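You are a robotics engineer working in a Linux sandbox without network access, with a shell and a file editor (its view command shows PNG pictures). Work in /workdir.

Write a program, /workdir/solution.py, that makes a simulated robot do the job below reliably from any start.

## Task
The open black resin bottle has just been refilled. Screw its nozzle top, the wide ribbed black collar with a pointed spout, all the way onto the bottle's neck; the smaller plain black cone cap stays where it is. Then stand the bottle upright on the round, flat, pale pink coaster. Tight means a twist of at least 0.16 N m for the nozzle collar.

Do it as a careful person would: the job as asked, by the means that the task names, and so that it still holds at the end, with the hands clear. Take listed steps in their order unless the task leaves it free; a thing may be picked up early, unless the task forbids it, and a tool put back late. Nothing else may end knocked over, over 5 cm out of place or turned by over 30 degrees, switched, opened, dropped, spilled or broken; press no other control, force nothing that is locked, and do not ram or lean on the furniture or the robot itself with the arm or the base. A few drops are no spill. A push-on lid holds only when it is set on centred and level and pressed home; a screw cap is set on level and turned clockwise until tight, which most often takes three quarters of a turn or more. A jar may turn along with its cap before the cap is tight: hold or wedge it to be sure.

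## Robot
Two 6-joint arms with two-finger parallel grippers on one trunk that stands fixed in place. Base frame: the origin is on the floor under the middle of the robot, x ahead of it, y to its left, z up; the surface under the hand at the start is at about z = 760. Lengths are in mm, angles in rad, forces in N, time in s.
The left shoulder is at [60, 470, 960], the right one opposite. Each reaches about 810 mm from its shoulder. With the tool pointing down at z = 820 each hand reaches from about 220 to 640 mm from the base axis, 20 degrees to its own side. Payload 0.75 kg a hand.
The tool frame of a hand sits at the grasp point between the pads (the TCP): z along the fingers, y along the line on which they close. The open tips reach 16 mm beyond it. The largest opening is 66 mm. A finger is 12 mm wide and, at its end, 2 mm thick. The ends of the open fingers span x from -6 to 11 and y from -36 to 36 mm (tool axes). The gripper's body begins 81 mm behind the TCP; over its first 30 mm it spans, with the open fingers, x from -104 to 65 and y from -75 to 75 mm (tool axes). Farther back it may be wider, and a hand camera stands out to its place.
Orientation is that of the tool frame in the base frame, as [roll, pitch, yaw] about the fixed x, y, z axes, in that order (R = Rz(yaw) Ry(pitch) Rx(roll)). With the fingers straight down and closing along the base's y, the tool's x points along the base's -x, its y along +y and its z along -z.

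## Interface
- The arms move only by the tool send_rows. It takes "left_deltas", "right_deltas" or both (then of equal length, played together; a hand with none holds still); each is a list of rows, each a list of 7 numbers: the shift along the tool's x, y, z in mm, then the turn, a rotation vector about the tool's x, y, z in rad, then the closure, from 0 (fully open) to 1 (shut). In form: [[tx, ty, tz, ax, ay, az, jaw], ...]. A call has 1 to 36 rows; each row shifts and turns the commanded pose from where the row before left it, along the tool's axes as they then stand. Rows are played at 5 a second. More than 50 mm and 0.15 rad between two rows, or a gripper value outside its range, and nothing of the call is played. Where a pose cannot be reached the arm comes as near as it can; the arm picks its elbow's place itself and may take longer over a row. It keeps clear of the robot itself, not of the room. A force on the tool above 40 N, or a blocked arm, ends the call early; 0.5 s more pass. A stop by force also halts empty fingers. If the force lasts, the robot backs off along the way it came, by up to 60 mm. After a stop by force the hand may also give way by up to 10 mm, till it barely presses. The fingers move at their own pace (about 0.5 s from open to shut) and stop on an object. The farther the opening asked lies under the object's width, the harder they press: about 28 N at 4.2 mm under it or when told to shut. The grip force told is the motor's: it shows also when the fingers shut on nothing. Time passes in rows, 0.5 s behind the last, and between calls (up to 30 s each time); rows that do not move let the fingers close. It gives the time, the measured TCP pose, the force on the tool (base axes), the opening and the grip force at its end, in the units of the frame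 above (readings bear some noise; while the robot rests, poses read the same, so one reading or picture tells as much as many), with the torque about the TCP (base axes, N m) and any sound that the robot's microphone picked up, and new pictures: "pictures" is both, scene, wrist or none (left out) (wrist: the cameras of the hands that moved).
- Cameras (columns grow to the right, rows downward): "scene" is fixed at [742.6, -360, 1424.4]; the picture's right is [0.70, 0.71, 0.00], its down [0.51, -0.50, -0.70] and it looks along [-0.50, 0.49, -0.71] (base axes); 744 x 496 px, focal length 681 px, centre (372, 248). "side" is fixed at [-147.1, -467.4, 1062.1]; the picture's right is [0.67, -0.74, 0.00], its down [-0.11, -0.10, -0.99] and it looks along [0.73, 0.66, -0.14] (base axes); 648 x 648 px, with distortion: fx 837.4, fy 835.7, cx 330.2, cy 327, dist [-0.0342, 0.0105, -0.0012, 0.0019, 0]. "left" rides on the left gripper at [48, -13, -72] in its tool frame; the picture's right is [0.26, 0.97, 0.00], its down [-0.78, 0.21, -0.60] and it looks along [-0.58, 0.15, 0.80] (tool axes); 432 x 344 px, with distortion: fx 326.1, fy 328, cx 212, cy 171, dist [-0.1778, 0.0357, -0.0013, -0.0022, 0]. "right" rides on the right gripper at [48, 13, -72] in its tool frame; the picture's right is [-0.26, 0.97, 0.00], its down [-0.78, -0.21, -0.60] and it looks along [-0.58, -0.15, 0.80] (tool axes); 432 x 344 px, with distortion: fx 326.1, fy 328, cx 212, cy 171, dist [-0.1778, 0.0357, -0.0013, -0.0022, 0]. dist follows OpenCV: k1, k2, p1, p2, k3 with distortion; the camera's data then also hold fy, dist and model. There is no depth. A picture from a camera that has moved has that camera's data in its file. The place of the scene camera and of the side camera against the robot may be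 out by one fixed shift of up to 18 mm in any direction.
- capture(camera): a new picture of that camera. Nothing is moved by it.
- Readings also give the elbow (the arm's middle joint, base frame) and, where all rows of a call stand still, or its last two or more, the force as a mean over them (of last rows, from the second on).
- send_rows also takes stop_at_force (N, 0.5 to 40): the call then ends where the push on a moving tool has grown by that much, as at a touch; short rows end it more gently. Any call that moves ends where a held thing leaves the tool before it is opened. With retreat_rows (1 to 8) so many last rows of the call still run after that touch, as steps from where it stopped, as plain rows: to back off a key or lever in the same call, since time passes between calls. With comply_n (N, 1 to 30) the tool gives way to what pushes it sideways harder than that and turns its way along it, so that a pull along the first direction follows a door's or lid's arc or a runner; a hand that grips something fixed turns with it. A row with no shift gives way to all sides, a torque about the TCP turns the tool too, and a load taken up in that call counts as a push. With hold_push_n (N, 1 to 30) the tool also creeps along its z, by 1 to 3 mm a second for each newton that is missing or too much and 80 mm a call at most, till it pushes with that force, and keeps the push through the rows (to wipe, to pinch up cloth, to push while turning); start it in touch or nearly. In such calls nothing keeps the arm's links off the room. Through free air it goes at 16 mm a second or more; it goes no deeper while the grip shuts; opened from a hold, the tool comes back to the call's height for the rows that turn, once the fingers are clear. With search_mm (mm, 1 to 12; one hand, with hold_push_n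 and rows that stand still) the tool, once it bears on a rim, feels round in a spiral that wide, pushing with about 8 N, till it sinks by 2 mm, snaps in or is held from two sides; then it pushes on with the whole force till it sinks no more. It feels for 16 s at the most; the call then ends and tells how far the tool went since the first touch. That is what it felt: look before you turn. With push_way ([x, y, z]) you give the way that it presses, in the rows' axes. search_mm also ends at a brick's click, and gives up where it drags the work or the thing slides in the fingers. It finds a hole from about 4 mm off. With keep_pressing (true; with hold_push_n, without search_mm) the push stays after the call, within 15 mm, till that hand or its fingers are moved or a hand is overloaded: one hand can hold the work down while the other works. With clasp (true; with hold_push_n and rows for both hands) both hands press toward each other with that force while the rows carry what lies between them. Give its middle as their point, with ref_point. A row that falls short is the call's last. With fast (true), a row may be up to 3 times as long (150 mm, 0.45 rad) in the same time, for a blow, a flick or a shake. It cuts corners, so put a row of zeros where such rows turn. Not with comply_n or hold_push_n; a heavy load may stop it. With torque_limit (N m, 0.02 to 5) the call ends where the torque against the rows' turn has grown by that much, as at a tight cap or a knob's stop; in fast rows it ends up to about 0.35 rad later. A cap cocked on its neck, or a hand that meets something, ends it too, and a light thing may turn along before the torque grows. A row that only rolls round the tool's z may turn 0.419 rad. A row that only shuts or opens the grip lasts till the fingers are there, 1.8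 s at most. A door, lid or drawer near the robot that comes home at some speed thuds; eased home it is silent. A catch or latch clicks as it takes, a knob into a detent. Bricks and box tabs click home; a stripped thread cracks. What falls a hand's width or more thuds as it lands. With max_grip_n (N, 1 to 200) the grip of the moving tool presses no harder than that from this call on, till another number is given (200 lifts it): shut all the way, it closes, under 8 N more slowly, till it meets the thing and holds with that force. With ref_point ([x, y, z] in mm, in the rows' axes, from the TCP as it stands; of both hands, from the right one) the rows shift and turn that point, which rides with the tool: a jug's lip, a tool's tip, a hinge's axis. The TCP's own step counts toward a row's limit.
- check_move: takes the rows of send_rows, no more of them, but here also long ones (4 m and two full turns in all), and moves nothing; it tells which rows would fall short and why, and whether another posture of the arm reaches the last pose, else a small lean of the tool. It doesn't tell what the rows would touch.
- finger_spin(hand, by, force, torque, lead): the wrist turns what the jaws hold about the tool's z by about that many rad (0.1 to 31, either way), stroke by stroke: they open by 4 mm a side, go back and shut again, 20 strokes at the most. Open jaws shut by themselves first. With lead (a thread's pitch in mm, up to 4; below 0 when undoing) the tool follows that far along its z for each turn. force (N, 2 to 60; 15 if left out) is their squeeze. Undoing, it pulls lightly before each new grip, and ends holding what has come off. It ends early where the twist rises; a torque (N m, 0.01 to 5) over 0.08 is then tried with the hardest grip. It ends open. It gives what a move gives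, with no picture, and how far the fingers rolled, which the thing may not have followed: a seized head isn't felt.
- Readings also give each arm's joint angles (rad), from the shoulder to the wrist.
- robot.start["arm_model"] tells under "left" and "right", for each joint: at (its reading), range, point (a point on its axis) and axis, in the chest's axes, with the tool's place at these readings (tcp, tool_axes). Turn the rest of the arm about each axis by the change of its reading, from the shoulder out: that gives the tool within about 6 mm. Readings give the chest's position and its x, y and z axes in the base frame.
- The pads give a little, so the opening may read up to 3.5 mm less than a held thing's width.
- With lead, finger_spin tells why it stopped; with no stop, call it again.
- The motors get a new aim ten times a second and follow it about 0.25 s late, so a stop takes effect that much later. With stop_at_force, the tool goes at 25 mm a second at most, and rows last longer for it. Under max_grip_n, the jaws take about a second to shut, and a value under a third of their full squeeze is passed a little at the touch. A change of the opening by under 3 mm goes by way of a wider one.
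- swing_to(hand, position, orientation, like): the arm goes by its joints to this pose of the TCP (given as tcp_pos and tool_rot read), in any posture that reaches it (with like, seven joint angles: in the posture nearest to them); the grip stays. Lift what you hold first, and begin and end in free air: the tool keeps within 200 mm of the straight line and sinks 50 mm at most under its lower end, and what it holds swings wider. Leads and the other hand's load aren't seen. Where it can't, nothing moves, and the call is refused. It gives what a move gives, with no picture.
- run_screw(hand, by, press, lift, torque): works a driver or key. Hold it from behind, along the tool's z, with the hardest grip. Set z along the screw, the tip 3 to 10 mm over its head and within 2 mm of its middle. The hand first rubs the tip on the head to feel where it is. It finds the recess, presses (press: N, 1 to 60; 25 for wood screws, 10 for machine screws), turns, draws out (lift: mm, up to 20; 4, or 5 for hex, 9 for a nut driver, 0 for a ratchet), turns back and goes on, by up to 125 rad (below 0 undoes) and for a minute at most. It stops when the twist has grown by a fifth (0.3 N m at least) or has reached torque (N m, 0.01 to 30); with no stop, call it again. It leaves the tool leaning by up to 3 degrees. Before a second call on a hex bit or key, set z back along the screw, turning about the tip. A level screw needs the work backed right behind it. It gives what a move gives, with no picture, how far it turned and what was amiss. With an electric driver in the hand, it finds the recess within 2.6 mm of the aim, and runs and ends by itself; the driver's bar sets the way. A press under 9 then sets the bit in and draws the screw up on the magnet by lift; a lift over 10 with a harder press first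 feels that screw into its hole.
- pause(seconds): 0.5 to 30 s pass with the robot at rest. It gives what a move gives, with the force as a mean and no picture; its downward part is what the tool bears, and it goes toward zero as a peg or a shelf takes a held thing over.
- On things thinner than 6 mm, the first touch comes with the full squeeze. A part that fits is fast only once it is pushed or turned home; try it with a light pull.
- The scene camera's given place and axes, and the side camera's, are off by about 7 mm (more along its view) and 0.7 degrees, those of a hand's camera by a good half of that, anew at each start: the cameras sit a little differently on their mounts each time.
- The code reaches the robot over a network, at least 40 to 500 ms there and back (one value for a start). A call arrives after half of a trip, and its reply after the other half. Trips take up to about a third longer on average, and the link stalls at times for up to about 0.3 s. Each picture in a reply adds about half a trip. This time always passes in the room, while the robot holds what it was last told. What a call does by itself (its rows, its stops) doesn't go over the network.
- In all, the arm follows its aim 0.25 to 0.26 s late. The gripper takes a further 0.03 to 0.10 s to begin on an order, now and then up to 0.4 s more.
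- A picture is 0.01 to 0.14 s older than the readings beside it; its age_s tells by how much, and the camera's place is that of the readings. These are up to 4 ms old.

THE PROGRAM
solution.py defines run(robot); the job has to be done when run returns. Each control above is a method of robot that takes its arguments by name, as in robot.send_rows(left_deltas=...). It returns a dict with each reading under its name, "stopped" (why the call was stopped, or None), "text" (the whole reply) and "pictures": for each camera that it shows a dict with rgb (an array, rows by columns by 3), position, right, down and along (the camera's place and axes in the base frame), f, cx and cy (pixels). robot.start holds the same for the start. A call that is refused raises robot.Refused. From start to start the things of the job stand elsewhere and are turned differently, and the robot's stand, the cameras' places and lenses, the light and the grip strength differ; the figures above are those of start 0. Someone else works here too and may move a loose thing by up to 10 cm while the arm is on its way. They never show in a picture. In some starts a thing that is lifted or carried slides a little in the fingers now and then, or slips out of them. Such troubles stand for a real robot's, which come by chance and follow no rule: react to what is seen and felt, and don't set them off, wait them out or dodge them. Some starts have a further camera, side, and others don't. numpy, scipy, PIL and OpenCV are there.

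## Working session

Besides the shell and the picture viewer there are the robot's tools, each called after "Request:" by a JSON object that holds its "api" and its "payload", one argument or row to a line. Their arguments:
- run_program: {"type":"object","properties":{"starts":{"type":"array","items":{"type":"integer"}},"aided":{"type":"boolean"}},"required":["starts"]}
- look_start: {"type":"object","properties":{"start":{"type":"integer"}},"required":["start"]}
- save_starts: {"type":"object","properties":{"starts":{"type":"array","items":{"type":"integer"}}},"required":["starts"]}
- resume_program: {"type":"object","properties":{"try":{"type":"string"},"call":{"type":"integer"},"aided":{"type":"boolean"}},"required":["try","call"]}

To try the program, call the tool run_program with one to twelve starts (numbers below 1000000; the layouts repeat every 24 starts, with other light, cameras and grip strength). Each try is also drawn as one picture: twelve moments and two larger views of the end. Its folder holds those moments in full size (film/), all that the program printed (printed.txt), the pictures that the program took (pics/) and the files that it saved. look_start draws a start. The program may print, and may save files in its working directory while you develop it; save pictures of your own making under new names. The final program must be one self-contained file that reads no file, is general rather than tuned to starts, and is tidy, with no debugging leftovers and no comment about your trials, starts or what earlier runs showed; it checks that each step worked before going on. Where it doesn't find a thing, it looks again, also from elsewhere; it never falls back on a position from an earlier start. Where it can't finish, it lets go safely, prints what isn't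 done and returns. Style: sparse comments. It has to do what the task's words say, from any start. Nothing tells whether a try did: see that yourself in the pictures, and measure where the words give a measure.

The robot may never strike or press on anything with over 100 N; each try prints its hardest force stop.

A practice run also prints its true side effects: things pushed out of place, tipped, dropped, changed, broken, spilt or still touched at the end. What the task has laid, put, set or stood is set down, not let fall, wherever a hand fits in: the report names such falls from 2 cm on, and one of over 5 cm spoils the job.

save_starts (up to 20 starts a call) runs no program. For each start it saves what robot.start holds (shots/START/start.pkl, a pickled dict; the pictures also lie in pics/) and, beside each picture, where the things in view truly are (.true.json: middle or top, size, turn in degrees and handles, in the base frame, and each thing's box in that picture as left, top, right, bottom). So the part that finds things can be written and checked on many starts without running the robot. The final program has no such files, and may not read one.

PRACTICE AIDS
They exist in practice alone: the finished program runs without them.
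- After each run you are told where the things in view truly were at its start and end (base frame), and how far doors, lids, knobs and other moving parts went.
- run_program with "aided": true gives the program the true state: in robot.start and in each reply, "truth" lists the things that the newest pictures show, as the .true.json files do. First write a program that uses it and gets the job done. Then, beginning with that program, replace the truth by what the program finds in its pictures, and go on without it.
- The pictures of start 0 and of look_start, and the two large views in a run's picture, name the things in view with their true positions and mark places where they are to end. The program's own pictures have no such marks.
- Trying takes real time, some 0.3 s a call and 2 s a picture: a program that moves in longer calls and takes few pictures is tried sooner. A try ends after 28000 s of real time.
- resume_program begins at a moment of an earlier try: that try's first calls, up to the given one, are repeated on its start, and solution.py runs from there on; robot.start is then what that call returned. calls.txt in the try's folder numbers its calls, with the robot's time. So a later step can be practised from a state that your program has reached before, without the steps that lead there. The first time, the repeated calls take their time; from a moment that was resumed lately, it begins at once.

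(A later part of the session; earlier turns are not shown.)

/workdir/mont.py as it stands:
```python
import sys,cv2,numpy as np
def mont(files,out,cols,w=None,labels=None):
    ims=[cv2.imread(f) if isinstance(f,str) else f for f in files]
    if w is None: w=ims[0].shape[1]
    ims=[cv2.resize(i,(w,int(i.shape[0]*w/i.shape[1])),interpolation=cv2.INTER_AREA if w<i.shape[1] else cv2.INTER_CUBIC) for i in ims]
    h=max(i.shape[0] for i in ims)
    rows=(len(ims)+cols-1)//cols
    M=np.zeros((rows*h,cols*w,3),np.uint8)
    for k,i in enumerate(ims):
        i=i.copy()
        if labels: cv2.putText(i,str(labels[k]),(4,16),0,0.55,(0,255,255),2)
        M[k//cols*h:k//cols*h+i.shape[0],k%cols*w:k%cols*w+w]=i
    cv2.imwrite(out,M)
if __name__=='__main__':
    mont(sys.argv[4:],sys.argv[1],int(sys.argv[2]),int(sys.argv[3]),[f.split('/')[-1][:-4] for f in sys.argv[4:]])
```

View /workdir/v/a.png

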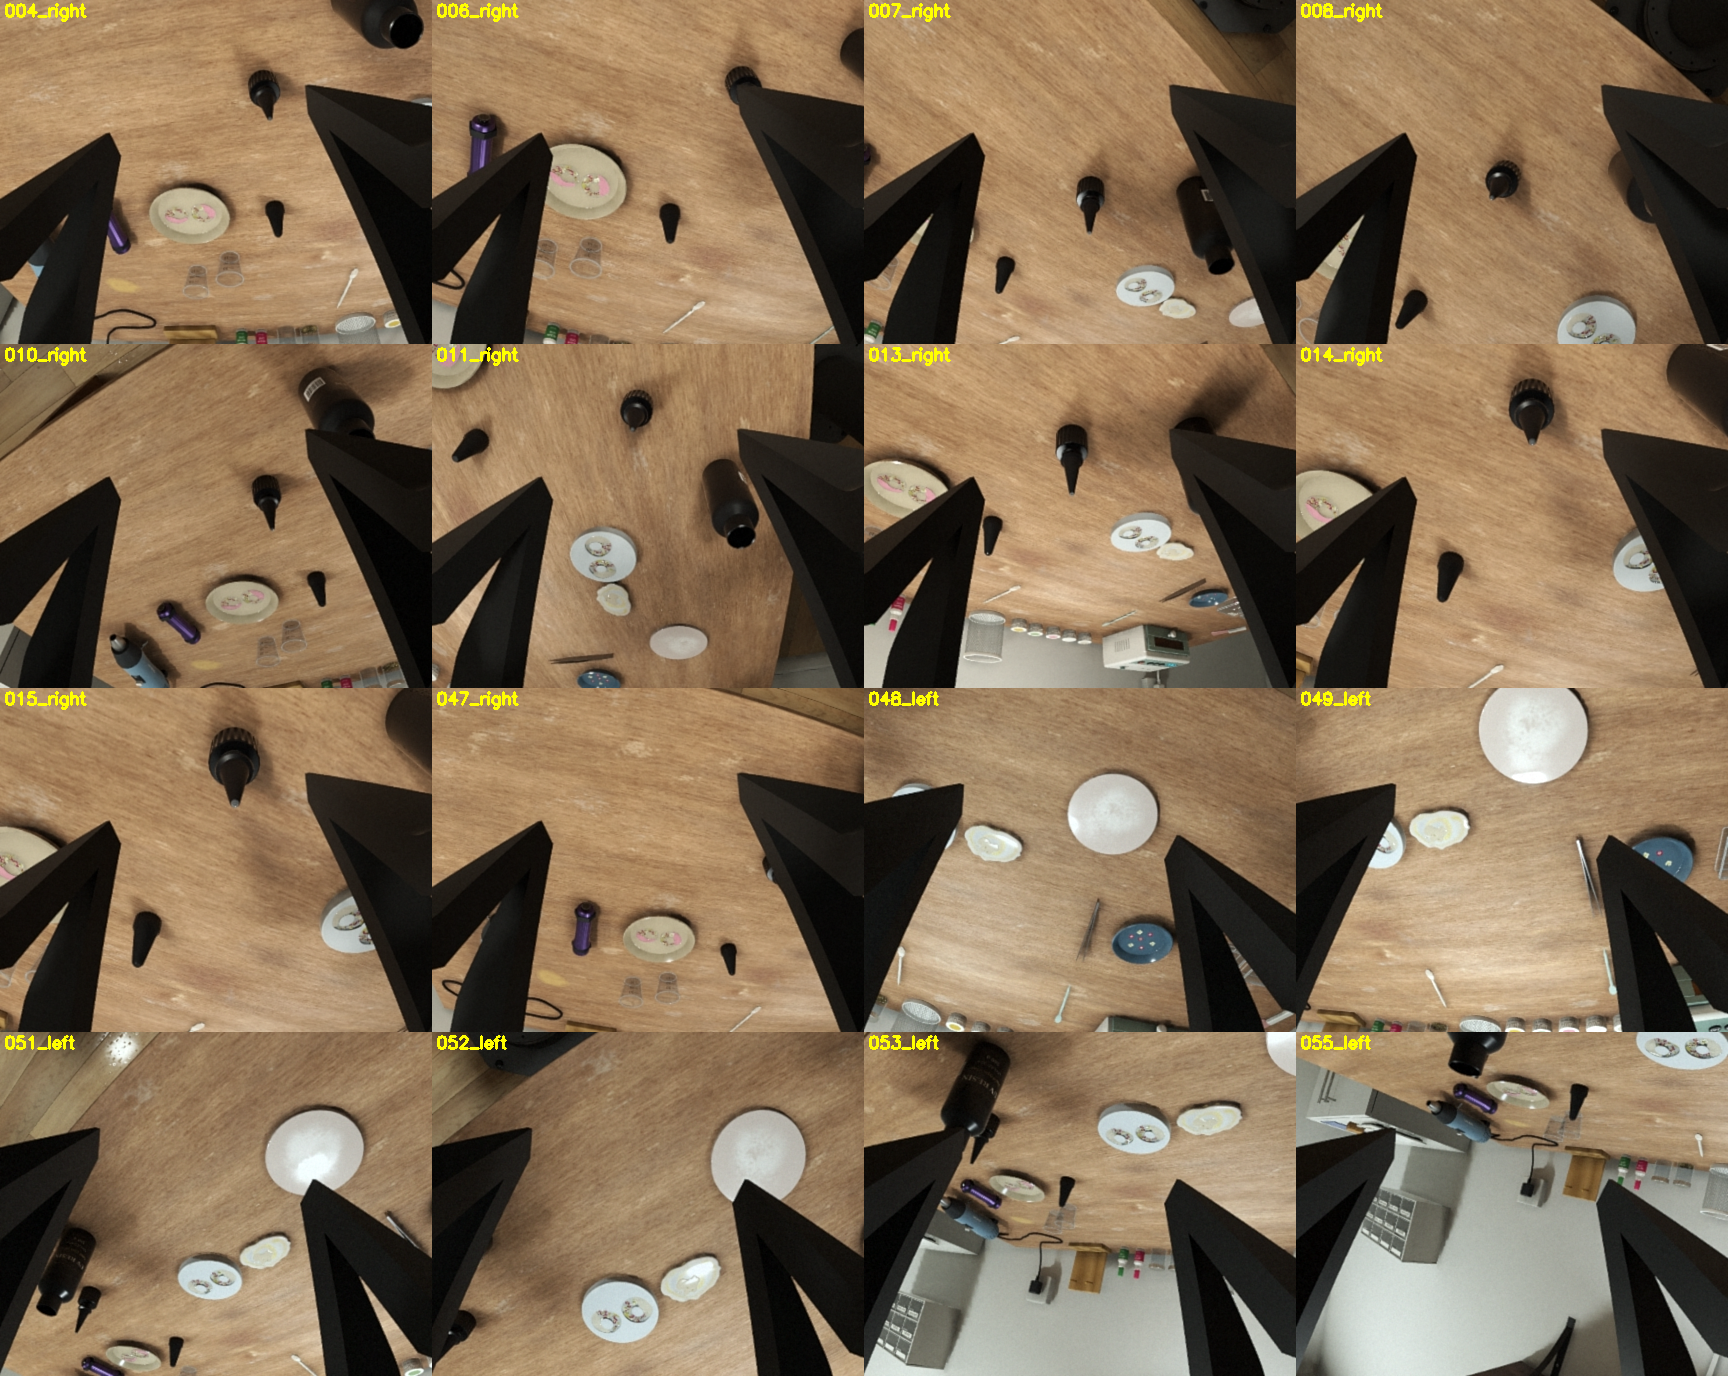

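```bash
cd /workdir; mkdir -p dev; cat > dev/geo.py <<'E'
import numpy as np, cv2
from scipy.optimize import least_squares
from scipy.spatial.transform import Rotation as Ro
TABLE=760.
def rot(v): return cv2.Rodrigues(np.asarray(v,float))[0]
def rotvec(R): return Ro.from_matrix(R).as_rotvec()
class View:
    def __init__(s,p):
        s.rgb=np.asarray(p['rgb']);s.h,s.w=s.rgb.shape[:2]
        s.K=np.array([[p['f'],0,p['cx']-.5],[0,p.get('fy',p['f']),p['cy']-.5],[0,0,1.]])
        s.dist=np.array(p.get('dist',np.zeros(5)),float)
        s.R=s.R0=Ro.from_matrix(np.array([p['right'],p['down'],p['along']]).T).as_matrix()
        s.t=s.t0=np.array(p['position'],float)
    def project(s,P,R=None,t=None):
        c=(P-(s.t if t is None else t))@(s.R if R is None else R)
        z=np.maximum(c[...,2],1e-3);x=c[...,0]/z;y=c[...,1]/z
        r=np.minimum(x*x+y*y,2.0);k1,k2,p1,p2,k3=s.dist
        g=1+r*(k1+r*(k2+r*k3))
        x,y=np.clip(x,-5,5),np.clip(y,-5,5)
        return np.stack([s.K[0,0]*(x*g+2*p1*x*y+p2*(r+2*x*x))+s.K[0,2],s.K[1,1]*(y*g+p1*(r+2*y*y)+2*p2*x*y)+s.K[1,2]],-1)
    def rays(s,uv):
        n=cv2.undistortPointsIter(np.asarray(uv,float).reshape(-1,1,2),s.K,s.dist,None,None,(3,20,1e-6)).reshape(-1,2)
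        return np.c_[n,np.ones(len(n))]
def ground(d,R,t,z=TABLE):
    w=d@R.T
    return t+w*((z-t[2])/w[:,2:3])
X0,Y0,NX,NY=150,-650,800,1200
G=np.stack([*np.meshgrid(X0+np.arange(NX),Y0+np.arange(NY)),np.full((NY,NX),TABLE)],-1).astype(np.float32)
def rectify(v):
    uv=v.project(G).astype(np.float32)
    rgb=cv2.GaussianBlur(v.rgb.astype(np.float32),(0,0),1.5)+3
    ok=((rgb[...,0]>1.12*rgb[...,2])&(rgb[...,0]>50)).astype(np.uint8)
    ok=cv2.erode(ok,np.ones((9,9),np.uint8))
    m=cv2.remap(ok,uv,None,cv2.INTER_NEAREST)
    m&=(np.linalg.norm(G-v.t,axis=-1)<3*(v.t[2]-TABLE))
    g=np.log(cv2.remap(v.rgb.astype(np.float32).mean(2),uv,None,cv2.INTER_CUBIC).clip(0)+5)
    mf=m.astype(np.float32)
    b=lambda a,s:cv2.GaussianBlur(a*mf,(0,0),s)/(cv2.GaussianBlur(mf,(0,0),s)+1e-4)
    d=b(g,0.8)-b(g,6)
    d=d/np.sqrt(b(d*d,12)+1e-5)*mf
    return d,m
E
cat > dev/t1.py <<'E'
import sys,pickle,time;sys.path[:0]=['dev','.']
from geo import *
from mont import mont
L=pickle.load(open('runs/003_start0/log.pkl','rb'))
V=[]
for h,r in L:
    for c,p in r.get('pictures',{}).items():
        v=View(p);v.name=c;v.r=r;V.append(v)
t=time.time()
sift=cv2.SIFT_create(3000,contrastThreshold=0.02,edgeThreshold=20)
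for v in V:
    v.d,v.m=rectify(v);v.u8=np.clip(128+40*v.d,0,255).astype(np.uint8)
    k,v.des=sift.detectAndCompute(v.u8,v.m);v.kp=np.array([a.pt for a in k])
print(time.time()-t,len(V))
mont([cv2.cvtColor(v.u8,cv2.COLOR_GRAY2BGR)[200:1000,100:700] for v in V[:6]],'v/a.png',3)
bf=cv2.BFMatcher()
for i,a in enumerate(V):
    o=[]
    for j,b in enumerate(V[:i]):
        if len(a.kp)<8 or len(b.kp)<8: o.append(0);continue
        mask=(np.linalg.norm(a.kp[:,None]-b.kp[None],axis=-1)<110).astype(np.uint8)
        ms=[m[0] for m in bf.knnMatch(a.des,b.des,2,mask) if len(m)==2 and m[0].distance<0.85*m[1].distance]
        if len(ms)<8: o.append(0);continue
        H,inl=cv2.findHomography(a.kp[[m.queryIdx for m in ms]],b.kp[[m.trainIdx for m in ms]],cv2.RANSAC,2.5)
        o.append(int(inl.sum()))
    print(i,a.name,len(a.kp),o)
E
python3 dev/t1.py
```

```text
17.72712779045105 25
0 scene 3000 []
1 right 3000 [81]
2 left 3000 [205, 83]
3 side 2996 [171, 229, 204]
4 right 2998 [49, 892, 14, 138]
5 right 3000 [28, 486, 110, 106, 618]
6 right 3000 [136, 638, 119, 306, 706, 591]
7 right 2998 [174, 572, 27, 433, 712, 563, 939]
8 right 3000 [98, 718, 22, 271, 635, 453, 573, 640]
9 right 2999 [224, 257, 255, 383, 316, 304, 494, 611, 294]
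10 right 2999 [81, 409, 114, 321, 542, 563, 788, 634, 424, 482]
11 right 3000 [78, 347, 160, 81, 458, 739, 501, 486, 272, 444, 536]
12 right 2998 [81, 315, 103, 113, 402, 656, 502, 526, 245, 399, 501, 1153]
13 right 3001 [87, 400, 169, 103, 517, 798, 504, 541, 291, 451, 522, 1157, 985]
14 right 3001 [27, 718, 52, 91, 601, 440, 556, 415, 527, 123, 340, 277, 230, 310]
15 left 3000 [339, 36, 609, 68, 24, 68, 84, 77, 43, 316, 72, 114, 112, 160, 34]
16 left 3000 [259, 131, 386, 39, 97, 164, 150, 55, 86, 220, 114, 237, 198, 233, 83, 542]
17 left 3000 [232, 114, 402, 202, 94, 96, 216, 138, 93, 316, 154, 123, 107, 133, 78, 455, 401]
18 left 3000 [306, 99, 366, 287, 100, 109, 257, 303, 93, 500, 206, 240, 243, 234, 49, 546, 383, 770]
19 left 3000 [121, 144, 176, 137, 111, 50, 226, 257, 164, 251, 177, 106, 107, 112, 102, 245, 269, 318, 340]
20 left 1946 [9, 96, 41, 27, 66, 88, 121, 77, 69, 67, 110, 104, 105, 119, 96, 9, 43, 135, 75, 104]
21 left 1889 [9, 92, 52, 20, 56, 119, 129, 98, 58, 66, 121, 112, 107, 135, 96, 11, 48, 136, 84, 91, 287]
22 left 1874 [9, 93, 35, 7, 67, 95, 105, 85, 66, 70, 99, 119, 89, 118, 80, 9, 59, 117, 69, 96, 279, 316]
23 scene 3001 [1355, 69, 212, 135, 40, 22, 106, 147, 80, 185, 62, 51, 56, 57, 24, 334, 237, 212, 305, 102, 7, 7, 5]
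24 side 2993 [168, 191, 168, 1826, 113, 85, 272, 364, 222, 369, 285, 84, 103, 101, 94, 83, 47, 193, 293, 130, 25, 22, 14, 147]
```

View /workdir/v/a.png

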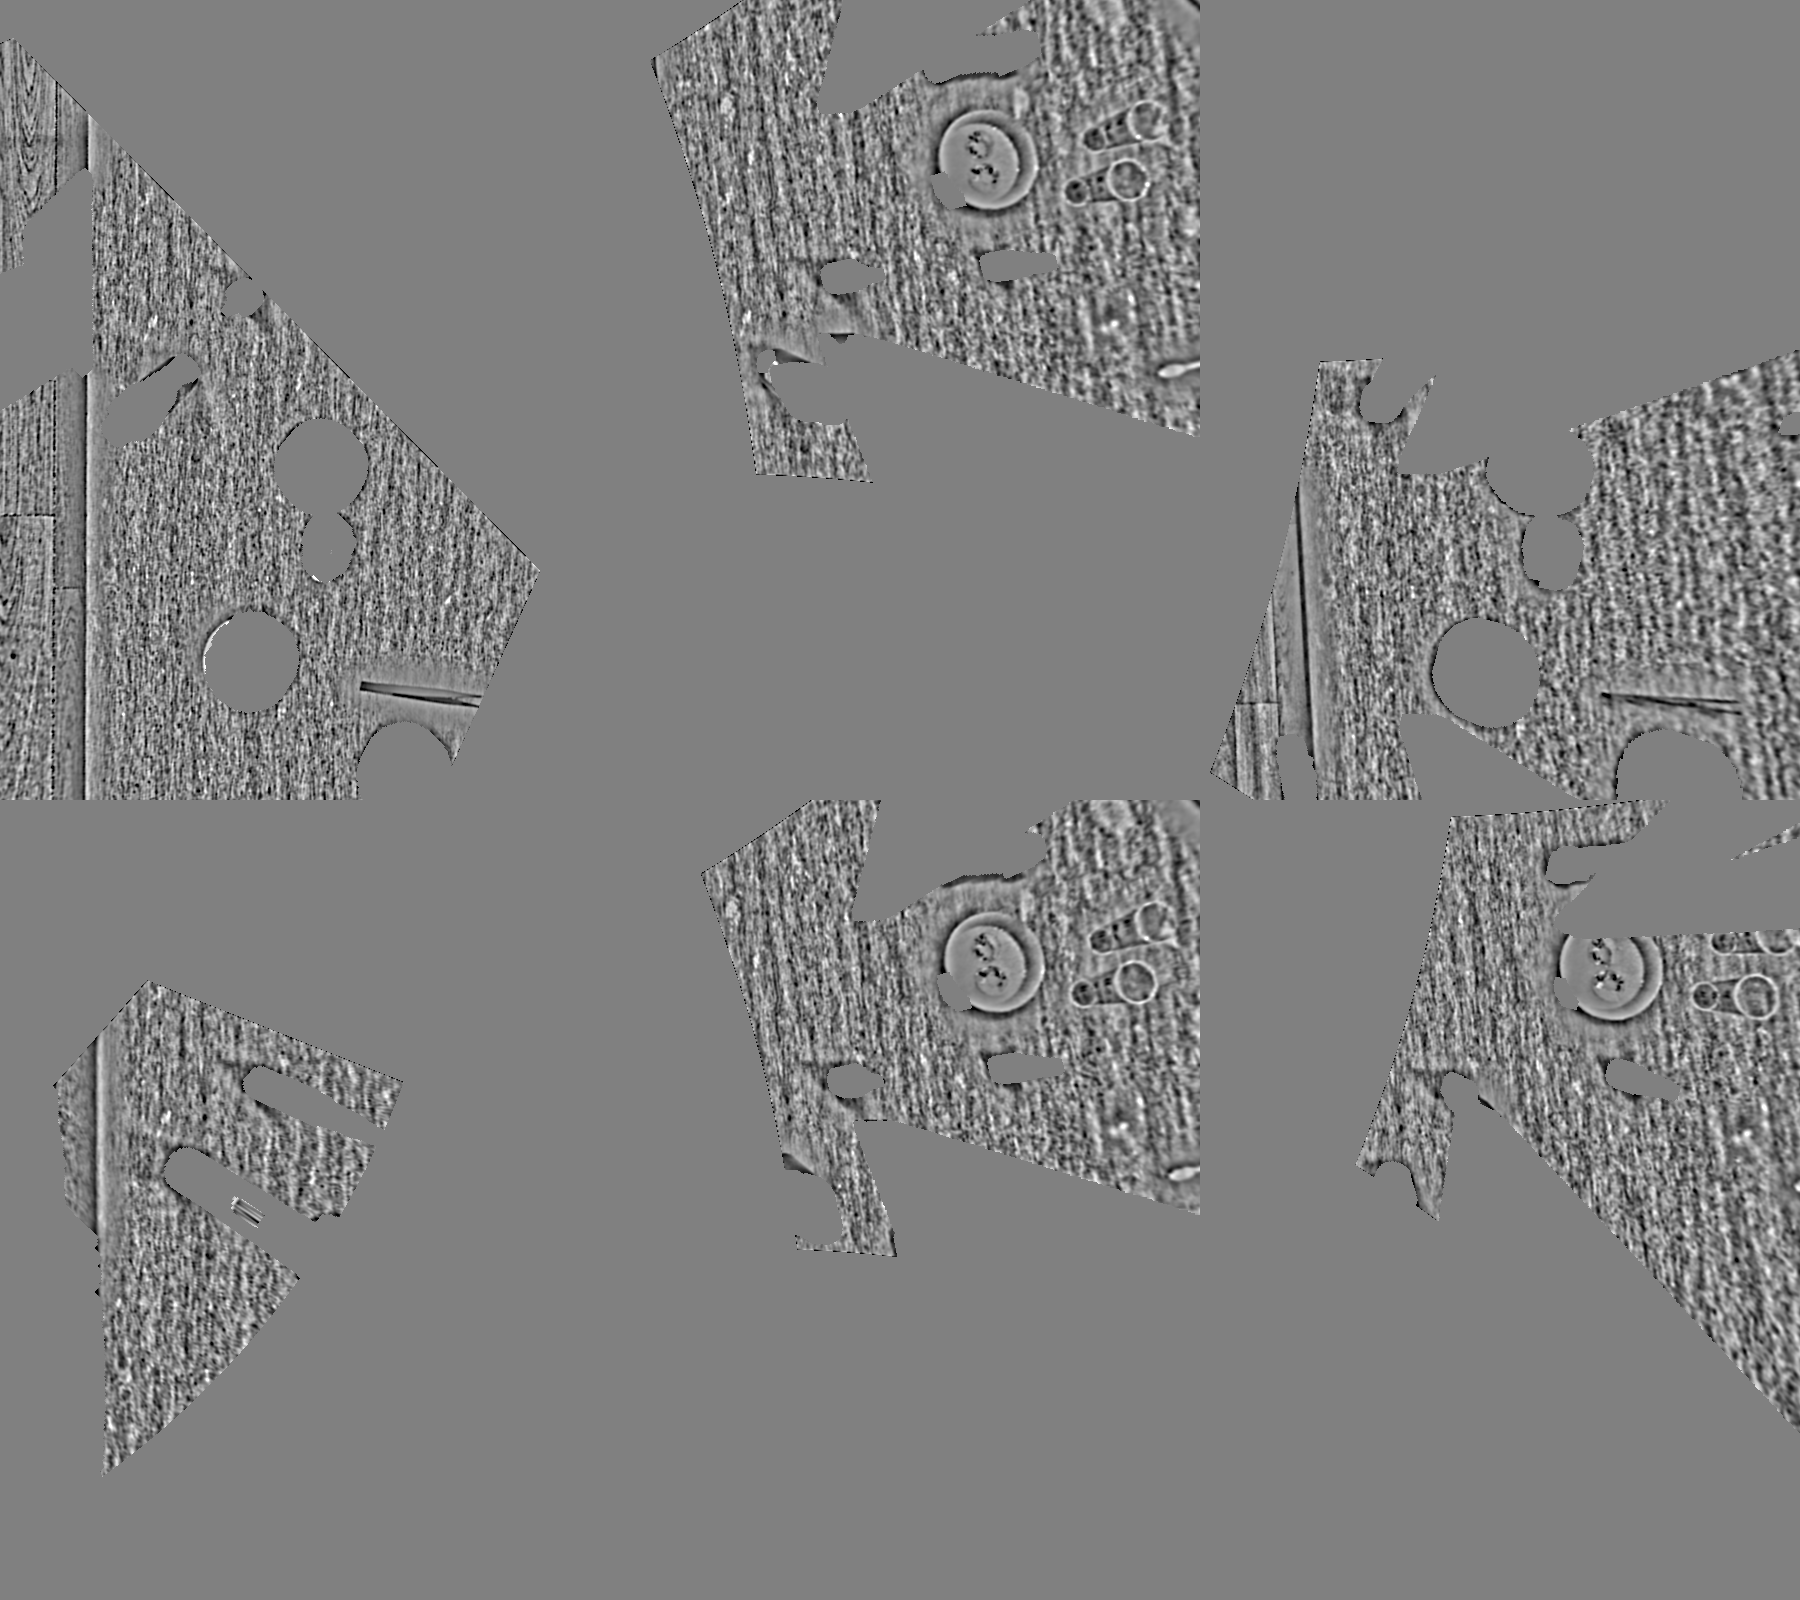

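```bash
cd /workdir; cat > dev/t2.py <<'E'
import sys,pickle,time;sys.path[:0]=['dev','.']
from geo import *
np.set_printoptions(precision=2,suppress=True,linewidth=200)
L=pickle.load(open(sys.argv[1]+'/log.pkl','rb'))
V=[]
for h,r in L:
    for c,p in r.get('pictures',{}).items():
        v=View(p);v.name=c;v.r=r;V.append(v)
sift=cv2.SIFT_create(2000,contrastThreshold=0.02,edgeThreshold=20,enable_precise_upscale=True) if 0 else cv2.SIFT_create(2000,3,0.02,20,1.6,True)
bf=cv2.BFMatcher()
def pairs(rad):
    M=[]
    for v in V:
        d,m=rectify(v);u8=np.clip(128+40*d,0,255).astype(np.uint8)
        k,v.des=sift.detectAndCompute(u8,m);v.kp=np.array([a.pt for a in k],np.float32).reshape(-1,2)
        if len(k): v.ray=v.rays(v.project(np.c_[v.kp+[X0,Y0],np.full(len(k),TABLE)]))
    for i,a in enumerate(V):
        for j,b in enumerate(V[:i]):
            if len(a.kp)<8 or len(b.kp)<8: continue
            ms=[m[0] for m in bf.knnMatch(a.des,b.des,2) if len(m)==2 and m[0].distance<0.8*m[1].distance]
            if len(ms)<20: continue
            ia=np.array([m.queryIdx for m in ms]);ib=np.array([m.trainIdx for m in ms])
            H,inl=cv2.findHomography(a.kp[ia],b.kp[ib],cv2.RANSAC,2.0)
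            inl=np.nonzero(inl[:,0])[0]
            if len(inl)>=20:
                inl=np.random.permutation(inl)[:200];M.append((i,j,a.ray[ia[inl]],b.ray[ib[inl]]))
    return M
def res(Ra,ta,Rb,tb,da,db):
    A=ground(da,Ra,ta);B=ground(db,Rb,tb)
    s=np.hypot(((A-ta)**2).sum(1)/(ta[2]-TABLE),((B-tb)**2).sum(1)/(tb[2]-TABLE))/400
    return ((A-B)[:,:2]/s[:,None]).ravel()
def ba(M):
    n=len(V)
    for it in range(8):
        H=np.zeros((6*n,6*n));g=np.zeros(6*n);E=[]
        for i,j,da,db in M:
            a,b=V[i],V[j]
            f=lambda x:res(rot(x[3:6])@a.R,a.t+x[:3],rot(x[9:])@b.R,b.t+x[6:9],da,db)
            r=f(np.zeros(12));J=np.array([(f(e*1e-6)-r)*1e6 for e in np.eye(12)]).T
            w=1/(1+(r/(30 if it<2 else 3 if it<4 else 0.7))**2)
            ix=np.r_[6*i:6*i+6,6*j:6*j+6];H[np.ix_(ix,ix)]+=J.T@(J*w[:,None]);g[ix]+=J.T@(w*r);E.append(r)
        for i,v in enumerate(V):
            w=1/np.array([10,10,10,.1,.1,.1])**2
            if v.name in('scene','side'): w=1/np.array([8,8,8,.01,.01,.01])**2
            H[6*i:6*i+6,6*i:6*i+6]+=np.diag(w);g[6*i:6*i+6]+=w*np.r_[v.t-v.t0,rotvec(v.R@v.R0.T)]
        x=-np.linalg.solve(H,g).reshape(n,6)
        for v,d in zip(V,x): v.t=v.t+d[:3];v.R=rot(d[3:])@v.R
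    print(np.median(np.abs(np.concatenate(E))))
for k in range(2): ba(pairs(100))
for i,v in enumerate(V):
    o=''
    if v.name in('left','right'):
        p=np.array(v.r[v.name+'_tcp_pos']);R=Ro.from_euler('xyz',v.r[v.name+'_tool_rot']).as_matrix()
        D=v.R@v.R0.T
        o=('tcp',v.t+D@(p-v.t0)-p,'tool',np.degrees(R.T@rotvec(D)),v.r[v.name+'_joint angles'])
    print(i,v.name,v.t-v.t0,np.degrees(rotvec(v.R@v.R0.T)),*o)
pickle.dump([(v.name,v.R,v.t,v.R0,v.t0,{k:x for k,x in v.r.items() if k!='pictures'}) for v in V],open(sys.argv[1]+'/ba.pkl','wb'))
E
time python3 dev/t2.py runs/003_start0
```

```text
0.094962180997748
0.09425717293289515
0 scene [ 1.04 -6.17 -3.83] [-0.37  0.17 -0.32]
1 right [-1.44  1.48  0.78] [-2.59 -2.36  5.44] tcp [2.75 2.92 3.4 ] tool [ 2.65 -2.39 -5.4 ] [0.73, 0.216, 0.0, 1.45, 0.002, 1.489, 0.728]
2 left [-6.23 -1.62  2.1 ] [-5.45  1.14  1.98] tcp [-8.05 -6.91  0.14] tool [ 5.47  1.15 -1.92] [0.915, 0.34, 0.0, 1.272, 0.002, 1.543, 0.911]
3 side [  1.09   2.73 -11.85] [ 0.04 -0.43 -0.04]
4 right [-2.39  1.35  1.62] [-2.84 -2.16  5.64] tcp [1.53 2.73 4.12] tool [ 2.85 -2.16 -5.64] [0.646, 0.323, 0.0, 1.395, 0.002, 1.428, 0.642]
5 right [-0.65 -0.17  3.85] [-3.27 -1.6   5.7 ] tcp [0.05 0.49 4.45] tool [ 3.63  0.27 -5.7 ] [0.464, 0.398, 0.0, 1.347, 0.003, 1.398, -0.059]
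6 right [ 2.98 -1.79  5.2 ] [-3.05 -1.62  6.23] tcp [ 2.02 -1.47  4.81] tool [ 3.31  1.34 -6.16] [0.532, 0.112, 0.0, 1.784, 0.005, 1.265, -0.337]
7 right [1.87 4.42 5.3 ] [-1.7  -0.88  4.4 ] tcp [3.19 3.31 5.59] tool [ 3.49  0.61 -3.23] [0.67, 0.829, 0.0, 0.688, -0.051, 2.054, -0.134]
8 right [-2.47  2.75  0.16] [-2.21 -2.62  5.82] tcp [3.75 4.35 3.25] tool [ 1.25 -3.33 -5.74] [0.834, 0.291, 0.0, 1.477, 0.0, 1.396, 1.176]
9 right [5.2  0.95 6.88] [-3.37 -1.9   5.23] tcp [ 3.35 -2.29  4.52] tool [ 1.88  3.36 -5.25] [0.572, 0.504, 0.0, 1.105, 0.003, 1.529, -0.997]
10 right [ 0.2  -3.38  2.26] [-3.94 -2.66  6.46] tcp [-2.03 -0.66  2.01] tool [ 2.29  0.98 -7.62] [0.534, 0.049, 0.0, 1.984, 0.126, 0.792, -0.333]
11 right [-0.11 -0.89  4.08] [-3.02 -1.86  5.9 ] tcp [0.45 0.13 4.69] tool [ 3.53  0.22 -5.91] [0.583, 0.618, 0.0, 1.18, 0.005, 1.34, -0.024]
12 right [-0.   -1.14  4.14] [-3.02 -1.87  6.1 ] tcp [0.44 0.14 4.75] tool [ 3.48  0.21 -6.13] [0.583, 0.649, 0.0, 1.213, 0.005, 1.269, -0.024]
13 right [-0.26  0.37  3.66] [-2.98 -1.85  5.41] tcp [0.67 0.74 4.29] tool [ 3.71  0.21 -5.27] [0.583, 0.621, 0.0, 1.045, 0.003, 1.515, -0.024]
14 right [-0.49 -0.65  3.37] [-3.28 -1.4   5.88] tcp [0.8  0.28 4.31] tool [ 3.61 -0.15 -5.86] [0.396, -0.112, 0.0, 1.915, 0.005, 1.346, 0.044]
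15 left [-4.96 -1.47  1.02] [-5.47  0.13  2.15] tcp [-5.51 -6.52 -0.09] tool [ 5.48  0.15 -2.14] [0.726, 0.435, 0.0, 1.215, 0.002, 1.494, 0.73]
16 left [-4.11  0.69 -2.75] [-5.34 -0.76  2.27] tcp [-2.53 -3.92 -0.59] tool [ 4.23 -3.36 -2.24] [0.567, 0.51, 0.0, 1.157, 0.01, 1.473, 0.04]
17 left [-3.9   0.72 -4.  ] [-5.27 -0.24  2.85] tcp [-1.77 -3.99 -0.46] tool [ 2.5  -4.7  -2.76] [0.693, 0.258, 0.0, 1.592, 0.005, 1.311, -0.349]
18 left [-0.34  1.12  9.4 ] [-7.42 -2.22  1.22] tcp [ 3.08 -9.33 11.18] tool [ 3.75 -6.88  0.34] [0.766, 1.002, 0.0, 0.358, -0.014, 2.197, -0.042]
19 left [-1.64 -1.17  0.65] [-5.42  0.66  3.41] tcp [ 1.08 -0.84  4.91] tool [ 1.69 -3.8  -4.92] [0.843, 0.183, 0.0, 1.836, 0.045, 0.595, -0.07]
20 left [3.72 3.04 2.6 ] [-4.17  0.68  5.17] tcp [9.37 8.38 6.45] tool [-2.32 -3.09 -5.44] [0.962, 0.293, 0.0, 1.909, 0.562, 0.037, -0.581]
21 left [4.3  3.37 2.07] [-4.12  0.67  5.21] tcp [10.02  8.71  5.89] tool [-2.37 -3.06 -5.45] [0.96, 0.297, 0.0, 1.909, 0.6, 0.037, -0.621]
22 left [4.05 2.94 2.17] [-4.    0.62  5.3 ] tcp [9.82 8.44 5.89] tool [-2.51 -2.98 -5.42] [0.962, 0.298, 0.0, 1.911, 0.621, 0.028, -0.637]
23 scene [ 1.1  -6.23 -3.87] [-0.36  0.18 -0.33]
24 side [  1.04   2.67 -11.73] [ 0.04 -0.42 -0.04]
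real	0m57.897s
user	1m32.234s
sys	0m1.874s
```

```bash
cd /workdir; cat > dev/t3.py <<'E'
import sys,pickle,time;sys.path[:0]=['dev','.']
from geo import *
np.set_printoptions(precision=2,suppress=True,linewidth=200)
B=pickle.load(open(sys.argv[1]+'/ba.pkl','rb'))
OFF=np.array([[0,0,0],[0,0,0],[59.55,0,300],[0,0,200],[0,0,100],[0,0,104.75]])
def fk(h,q,E=None,full=False):
    s=-1 if h=='left' else 1
    AX=np.array([[0,0,s],[0,1,0],[0,1,0],[0,0,s],[0,1,0],[0,0,s]],float)
    p=np.array([60,-470*s,960.]);R=np.eye(3);P=[];A=[]
    for j in range(6):
        p=p+R@OFF[j]
        if E is not None: p=p+R@E[j,:3];R=R@rot(E[j,3:])
        P.append(p);A.append(R@AX[j]);R=R@rot(AX[j]*q[j])
    p=p+R@[0,0,95]
    if full: return p,R,np.array(P),np.array(A)
    return p,R
def grav(h,q):
    p,R,P,A=fk(h,q,None,True)
    C=[(P[1]+0.7*(P[2]-P[1]),0.8,1),((P[2]+P[3])/2,0.32,2),((P[3]+P[4])/2,0.41,3),((P[4]+P[5])/2,0.12,4),(p+R@[-15,0,-90],0.6,5)]
    return np.array([sum(m*9.81*np.cross(c-P[j],[0,0,-1])@A[j]/1000 for c,m,k in C if k>=j) for j in range(6)])
if __name__=='__main__':
  for h in('right','left'):
    D=[b for b in B if b[0]==h]
    Q=[];
    for _,R,t,R0,t0,r in D:
        q=np.delete(r[h+'_joint angles'],2);p,Rr=fk(h,q)
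        pm=np.array(r[h+'_tcp_pos']);Rm=Ro.from_euler('xyz',r[h+'_tool_rot']).as_matrix()
        Q.append((q,Rr.T@(t0-p),Rr.T@R0))
    print('mount',np.mean([a[1] for a in Q],0),np.std([a[1] for a in Q],0))
    for use in ['om','omg','omb','ombg']:
        def f(x,prior=True):
            o=[]
            for (q,mt,mR),(_,R,t,*_r) in zip(Q,D):
                E=np.zeros((6,6));E[0]=x[12:18]*[1,1,1,.01,.01,.01]*(1 if 'b' in use else np.array([1,1,1,0,0,0]))
                p,Rr=fk(h,q+x[:6]*.01+(x[18:24]*.01*grav(h,q) if 'g' in use else 0),E)
                ts=(t-[400,0,760])*(1+x[24]*.01)+[400,0,760]
                o.append(np.r_[p+Rr@(mt+x[6:9])-ts,np.degrees(rotvec(Rr@rot(x[9:12]*.01)@mR@R.T))*4])
            return np.r_[np.ravel(o),x*0.05] if prior else np.array(o)
        x=least_squares(f,np.zeros(25)).x
        e=f(x,False)
        print(h,use,'rms',e.std(0),'\n  off',x[:6],'mount',x[6:12],'base',x[12:18],'g',x[18:24],x[24])
    print(e)
E
python3 dev/t3.py runs/003_start0
```

```text
mount [ 47.72  13.1  -72.19] [0.22 0.3  0.29]
right om rms [0.2  0.23 0.28 0.08 0.19 0.13] 
  off [ 1.1   0.04  0.55 -6.69 -0.85 -4.4 ] mount [ 4.56 -0.52 -7.48 -0.29  0.24 -3.27] base [0.66 6.09 0.47 0.   0.   0.  ] g [0. 0. 0. 0. 0. 0.] 0.7590548460172178
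right omg rms [0.2  0.2  0.29 0.08 0.14 0.16] 
  off [ 1.15 -0.3   1.63 -6.69 -0.73 -4.25] mount [ 4.65 -0.55 -7.28 -0.28  0.15 -3.36] base [ 1.19  6.    0.52  0.   -0.   -0.  ] g [-0.    0.03 -0.29  1.12  0.01  0.68] 0.840142025880628
right omb rms [0.11 0.11 0.16 0.08 0.07 0.06] 
  off [ 0.64 -0.69  0.64 -6.12 -0.79 -4.33] mount [ 4.46 -0.2  -7.14 -0.44  0.18 -3.25] base [ 2.13  4.68  0.26 -0.92  0.13  0.64] g [-0.  0.  0.  0.  0.  0.] 0.6235922728499164
right ombg rms [0.11 0.11 0.15 0.07 0.07 0.06] 
  off [ 0.65 -0.78  0.42 -6.12 -0.76 -4.32] mount [ 4.52 -0.17 -7.16 -0.44  0.2  -3.25] base [ 2.28  4.65  0.12 -0.89  0.09  0.65] g [-0.    0.01  0.07 -0.13 -0.03  0.22] 0.6430048647411974
[[-0.16 -0.03 -0.02  0.01 -0.06 -0.01]
 [ 0.07  0.09 -0.29  0.11 -0.05 -0.09]
 [ 0.04  0.07  0.22 -0.08  0.1   0.02]
 [-0.12  0.1  -0.24  0.03 -0.1  -0.08]
 [ 0.15 -0.19  0.    0.07  0.03  0.11]
 [-0.    0.05  0.13 -0.07 -0.02 -0.1 ]
 [-0.06 -0.   -0.11 -0.12  0.03 -0.01]
 [ 0.01 -0.    0.07  0.08  0.    0.02]
 [-0.04  0.15 -0.09 -0.09 -0.11 -0.03]
 [-0.18  0.09  0.   -0.03 -0.01  0.05]
 [ 0.17 -0.22  0.21  0.06  0.14  0.03]
 [ 0.12 -0.11  0.09 -0.05  0.01  0.08]]
mount [ 48.91 -13.11 -71.62] [0.56 0.31 0.37]
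left om rms [1.35 0.8  2.58 2.9  2.75 0.57] 
  off [-1.37 -5.71  4.59  6.99 -5.57  4.26] mount [ 2.8   2.3   4.7   0.12 -0.16  2.57] base [  3.03  -4.74 -11.01   0.     0.     0.  ] g [0. 0. 0. 0. 0. 0.] -1.521621624031851
left omg rms [0.95 0.9  1.78 1.07 1.03 0.51] 
  off [ -1.31   2.79 -24.42   7.    -6.62   2.37] mount [ 0.85  2.26  3.75  0.37 -0.89  0.65] base [-3.99  1.25 -0.97  0.   -0.   -0.  ] g [-0.   -0.64  7.71  9.84  1.04 -0.09] -1.3732791574577587
left omb rms [0.95 0.81 2.14 3.03 2.62 0.35] 
  off [-0.65 -2.74  5.17  4.99 -6.45  0.77] mount [ 6.26  1.55  3.48 -0.78  0.14 -1.18] base [ 2.24 -7.98 -6.53 -4.07 -0.32  0.65] g [0. 0. 0. 0. 0. 0.] -0.08967928035901046
left ombg rms [0.78 0.8  1.69 0.96 0.97 0.32] 
  off [ -0.77   3.84 -15.7    5.4   -7.68  -0.53] mount [ 3.71  2.47  3.69 -0.37 -0.78 -2.09] base [-5.6  -2.91  4.12 -1.88  1.25  0.74] g [-0.   -0.75  5.39  6.33  1.74  1.01] -0.3217977334692486
[[ 0.23 -0.84  1.    0.19 -0.69  0.51]
 [-0.46 -0.41  1.2  -0.17 -0.67  0.37]
 [ 0.47 -0.06  1.02 -0.66 -0.99  0.17]
 [ 1.2  -1.16 -1.45 -1.18 -0.67 -0.24]
 [ 0.34  1.37 -1.    1.93  1.8  -0.61]
 [-1.83  1.22 -3.95  1.62  1.61 -0.24]
 [ 0.11 -0.09  0.67 -0.24 -0.19 -0.09]
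 [-0.23 -0.3   1.28 -0.07 -0.37  0.16]
 [ 0.18  0.26  1.23 -0.35 -0.21  0.04]]
```

```bash
cd /workdir; sed -i "s/D=\[b for b in B if b\[0\]==h\]/D=[b for b in B if b[0]==h and b[5][h+'_joint angles'][5]<2.15]/" dev/t3.py; python3 dev/t3.py runs/003_start0 | tail -18
cat > dev/t4.py <<'E'
import sys,re;sys.path[:0]=['dev','.'];sys.argv=['','runs/003_start0']
from t3 import *
np.set_printoptions(precision=1,suppress=True,linewidth=200)
prev=None
for l in open('runs/003_start0/printed.txt'):
    m=re.match(r'(left|right) \[(.*?)\] err \[(.*?)\] \[(.*?)\] None \[.*?\] \[.*?\] \[(.*?)\]',l)
    if not m: continue
    h=m[1];e=np.array(m[3].split(),float);er=np.radians(np.array(m[4].split(),float));q=np.delete(eval(m[5]),2)
    p,R,P,A=fk(h,q,None,True);J=np.r_[np.cross(A,p-P).T,A.T]
    dq=np.linalg.solve(J,np.r_[e,er])
    print(h,'lag mrad',dq*1000,'cmd moved',None if prev is None else ((q-dq-prev)*1000).round(),'g',grav(h,q)[[1,2,4]]);prev=q-dq
E
python3 dev/t4.py
```

```text
 [ 0.12 -0.11  0.09 -0.05  0.01  0.08]]
mount [ 48.97 -13.07 -71.58] [0.57 0.3  0.36]
left om rms [0.32 0.31 0.23 0.18 0.16 0.23] 
  off [-1.36  0.33 -1.38  7.13 -5.45  2.14] mount [3.46 0.68 3.09 0.01 0.28 0.55] base [-7.41  8.86  0.4   0.    0.    0.  ] g [0. 0. 0. 0. 0. 0.] 0.24940206478560997
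left omg rms [0.35 0.3  0.2  0.2  0.08 0.21] 
  off [-1.37 -0.13 -2.19  7.09 -5.43  2.17] mount [3.39 0.77 2.88 0.05 0.31 0.57] base [-7.13  8.23 -0.34 -0.   -0.    0.  ] g [ 0.    0.04  0.29  0.17 -0.19 -0.21] 0.14237105048927434
left omb rms [0.21 0.26 0.16 0.17 0.1  0.14] 
  off [-0.73  0.08 -0.49  6.5  -5.78  1.52] mount [ 4.1   1.22  2.71 -0.14  0.28 -0.04] base [-7.19  5.54  0.42 -0.78  0.3   0.73] g [0. 0. 0. 0. 0. 0.] 0.3172961734405056
left ombg rms [0.18 0.26 0.18 0.15 0.12 0.14] 
  off [-0.72  0.19  0.33  6.43 -5.83  1.41] mount [ 4.31  1.2   2.69 -0.19  0.37 -0.16] base [-7.16  5.53  0.4  -0.94  0.26  0.72] g [-0.   -0.   -0.24 -1.16  0.08  0.05] 0.38918956538538185
[[-0.07 -0.31  0.24  0.07 -0.2   0.  ]
 [-0.01  0.03  0.05 -0.05  0.05 -0.11]
 [ 0.15  0.28 -0.08  0.09  0.17 -0.2 ]
 [-0.22 -0.25 -0.32  0.13 -0.12  0.07]
 [-0.19 -0.2   0.01  0.21 -0.01  0.24]
 [ 0.3   0.03 -0.2  -0.21  0.01 -0.16]
 [-0.15 -0.09  0.22  0.02 -0.05  0.03]
 [ 0.22  0.49  0.08 -0.23  0.15 -0.16]]
right lag mrad [ 0.8  0.6 -1.2 -1.4  1.8  1. ] cmd moved None g [5.9 3.5 0.1]
right lag mrad [ 0.7  0.8 -1.8 -1.4  2.3  0.8] cmd moved [ 0. -0.  1.  0. -0.  0.] g [5.9 3.5 0.1]
right lag mrad [ 0.9  1.  -2.4 -1.4  2.7  1. ] cmd moved [-0. -0. -0. -0. -0. -0.] g [5.9 3.5 0.1]
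right lag mrad [ 1.9 -6.8  2.6  0.7  6.1  0.2] cmd moved [-85. 115. -59.  -2. -66. -85.] g [6.5 3.5 0.1]
right lag mrad [  0.8 -12.6  13.2   3.6  -0.4   2.1] cmd moved [-181.   81.  -59.   -2.  -23. -703.] g [6.8 3.5 0.1]
right lag mrad [ -3.4  19.1 -10.2   4.7  10.6   2.3] cmd moved [  72. -318.  460.    1. -144. -278.] g [5.2 3.3 0.1]
right lag mrad [-2.6 -4.5 -5.8  3.1  5.3 -6. ] cmd moved [  137.   741. -1100.   -54.   794.   211.] g [ 8.4  3.2 -0.2]
right lag mrad [-1.1 23.  -6.4  0.5  5.8 -6.8] cmd moved [ 163. -565.  790.   54. -658. 1311.] g [6.2 3.4 0. ]
right lag mrad [  0.6 -11.5  10.5   3.4  -3.    3.6] cmd moved [ -264.   248.  -389.     0.   142. -2183.] g [7.4 3.5 0.1]
right lag mrad [ 2.  19.5 -7.1  4.4  5.4 -7.1] cmd moved [ -39. -486.  897.  122. -745.  675.] g [4.8 3.4 0.3]
right lag mrad [-2.5 -6.8  4.5  5.8 -0.6  1.5] cmd moved [  53.  595. -816. -122.  554.  300.] g [7.8 3.4 0.1]
right lag mrad [ -1.7  -6.1 -12.3   6.    8.5   1.8] cmd moved [ -1.  30.  50.  -0. -80.  -0.] g [7.9 3.4 0.1]
right lag mrad [-0.1 -5.8 -5.2  5.   4.   3.7] cmd moved [-2.  4. -5.  1.  2. -2.] g [7.9 3.4 0.1]
right lag mrad [ 0.3 -7.1  1.7  6.   0.5  3.7] cmd moved [-0.  4. -7. -1.  4. -0.] g [7.9 3.4 0.1]
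right lag mrad [ 1.1 -9.6  6.1  6.  -1.4  4.6] cmd moved [-1.  2. -6.  0.  4. -1.] g [7.9 3.4 0.1]
right lag mrad [ 1.3 -7.8  6.5  5.9 -1.5  4.7] cmd moved [-0.  2. -3.  0.  0. -0.] g [7.9 3.4 0.1]
right lag mrad [ 1.2 -9.8  9.7  5.9 -2.8  4.7] cmd moved [-2.  3. -7.  0.  3. -2.] g [7.9 3.4 0.1]
right lag mrad [  1.1 -11.6  13.    5.9  -4.3   4.6] cmd moved [ 0.  4. -6. -0.  3.  0.] g [7.9 3.4 0.1]
right lag mrad [ 0.  -7.9  5.9  5.9 -0.9  3.5] cmd moved [ 1. -2.  7. -0. -3.  1.] g [8.  3.4 0.1]
right lag mrad [-1.1 -4.4 -0.3  5.9  1.9  2.4] cmd moved [ 1. -3.  6.  0. -3.  1.] g [8.  3.4 0.1]
right lag mrad [-2.1 -1.4 -5.   5.9  3.6  1.4] cmd moved [ 1. -3.  5.  0. -2.  1.] g [8.  3.4 0.1]
right lag mrad [ -3.1   2.3 -11.1   5.9   7.    0.5] cmd moved [ 1. -4.  6. -0. -3.  1.] g [8.  3.4 0.1]
right lag mrad [-3.3  4.7 -9.3  5.9  6.7  0.2] cmd moved [ 0. -2.  3.  0.  0.  0.] g [7.9 3.4 0.1]
right lag mrad [ -2.8   9.  -13.8   4.7  10.    1.1] cmd moved [ 1. -4.  8.  1. -4. -1.] g [7.9 3.4 0.1]
right lag mrad [ -2.6   9.7 -11.2   4.7   6.7   0.4] cmd moved [-0. -1. -3. -0.  3.  1.] g [7.9 3.4 0.1]
right lag mrad [-2.5 10.6 -9.1  4.7  3.6  0.5] cmd moved [-0. -1. -0. -0.  3. -0.] g [7.9 3.4 0.1]
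right lag mrad [-2.3 11.1 -6.7  4.7  0.9  0.7] cmd moved [-0. -0. -2. -0.  3. -0.] g [7.9 3.4 0.1]
right lag mrad [-3.3 14.5 -9.   5.7  3.7 -1.7] cmd moved [ 1. -3.  2. -1.  0.  2.] g [7.9 3.4 0.1]
right lag mrad [-3.1 14.4 -5.7  5.7  0.5 -1.5] cmd moved [-0.  0. -3. -0.  5. -0.] g [7.9 3.4 0.1]
right lag mrad [-2.4 15.1 -4.8  5.4  3.9 -0.7] cmd moved [-1. -1. -1.  0. -0. -1.] g [7.9 3.4 0.1]
right lag mrad [-2.3 12.5 -4.   5.6  3.7 -0.7] cmd moved [-0.  1. -3. -0.  0. -0.] g [7.9 3.4 0.1]
right lag mrad [-2.3 12.  -6.2  5.6  6.4 -0.6] cmd moved [-0.  1.  4.  0. -4. -0.] g [7.9 3.4 0.1]
right lag mrad [-2.1 10.5 -6.6  5.5  6.3 -0.4] cmd moved [-0.  2.  0. -2. -2. -0.] g [7.9 3.4 0.1]
right lag mrad [-1.2 10.2 -9.3  3.5  8.2  1.1] cmd moved [-1.  0.  3.  2. -4. -2.] g [7.9 3.4 0.1]
right lag mrad [-1.4  8.6 -7.8  3.6  6.4  0.8] cmd moved [ 0.  2.  1. -0. -3.  0.] g [7.9 3.4 0.1]
right lag mrad [-1.2  6.4 -6.6  3.5  5.3  1.1] cmd moved [-0.  2. -1.  0. -1. -0.] g [7.9 3.4 0.1]
right lag mrad [-1.7 33.   6.   3.6  0.   1.3] cmd moved [   0.  -69. -184.   -0.  253.    2.] g [7.9 3.5 0.1]
right lag mrad [ 3.3 15.2 -3.4  6.  -4.9  0.3] cmd moved [-192. -715.  879.   -0. -164.   69.] g [3.9 3.4 0.1]
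left lag mrad [  0.1 -10.2   3.7   1.    8.2   3.7] cmd moved [ 333.  572. -707.    2.  135.  683.] g [7.  3.5 0.1]
left lag mrad [ -3.7 -11.9   5.4  10.5   4.   -6.5] cmd moved [-155.   77.  -60.   -1.  -17. -680.] g [7.4 3.5 0.1]
left lag mrad [-7.7 19.1 -2.4  5.6  2.4 -2.5] cmd moved [ 130. -283.  443.   -0. -160. -393.] g [6.  3.4 0.1]
left lag mrad [  -6.5 -158.4  299.4   -5.  -163.3  -23. ] cmd moved [   72.   922. -1536.    -8.  1052.   327.] g [ 8.8  3.2 -0.2]
left lag mrad [-11.   -4.9  40.8  32.6 -40.1 -45.1] cmd moved [   81.  -973.  1737.    21. -1725.    -6.] g [5.8 3.5 0.4]
left lag mrad [  -2.7  -28.8   27.   699.7  -24.3 -710.4] cmd moved [ 111.  134.   87. -150. -574.  154.] g [6.2 3.4 0.5]
left lag mrad [  -30.6  -203.1   -91.7 -5999.3   376.9  5974.2] cmd moved [   26.   178.   119.  6737.  -401. -6725.] g [6.2 3.4 0.5]
left lag mrad [   -29.3   -329.     -65.4 -12209.1    518.   12188.3] cmd moved [    1.   127.   -24.  6231.  -150. -6230.] g [6.2 3.4 0.5]
```

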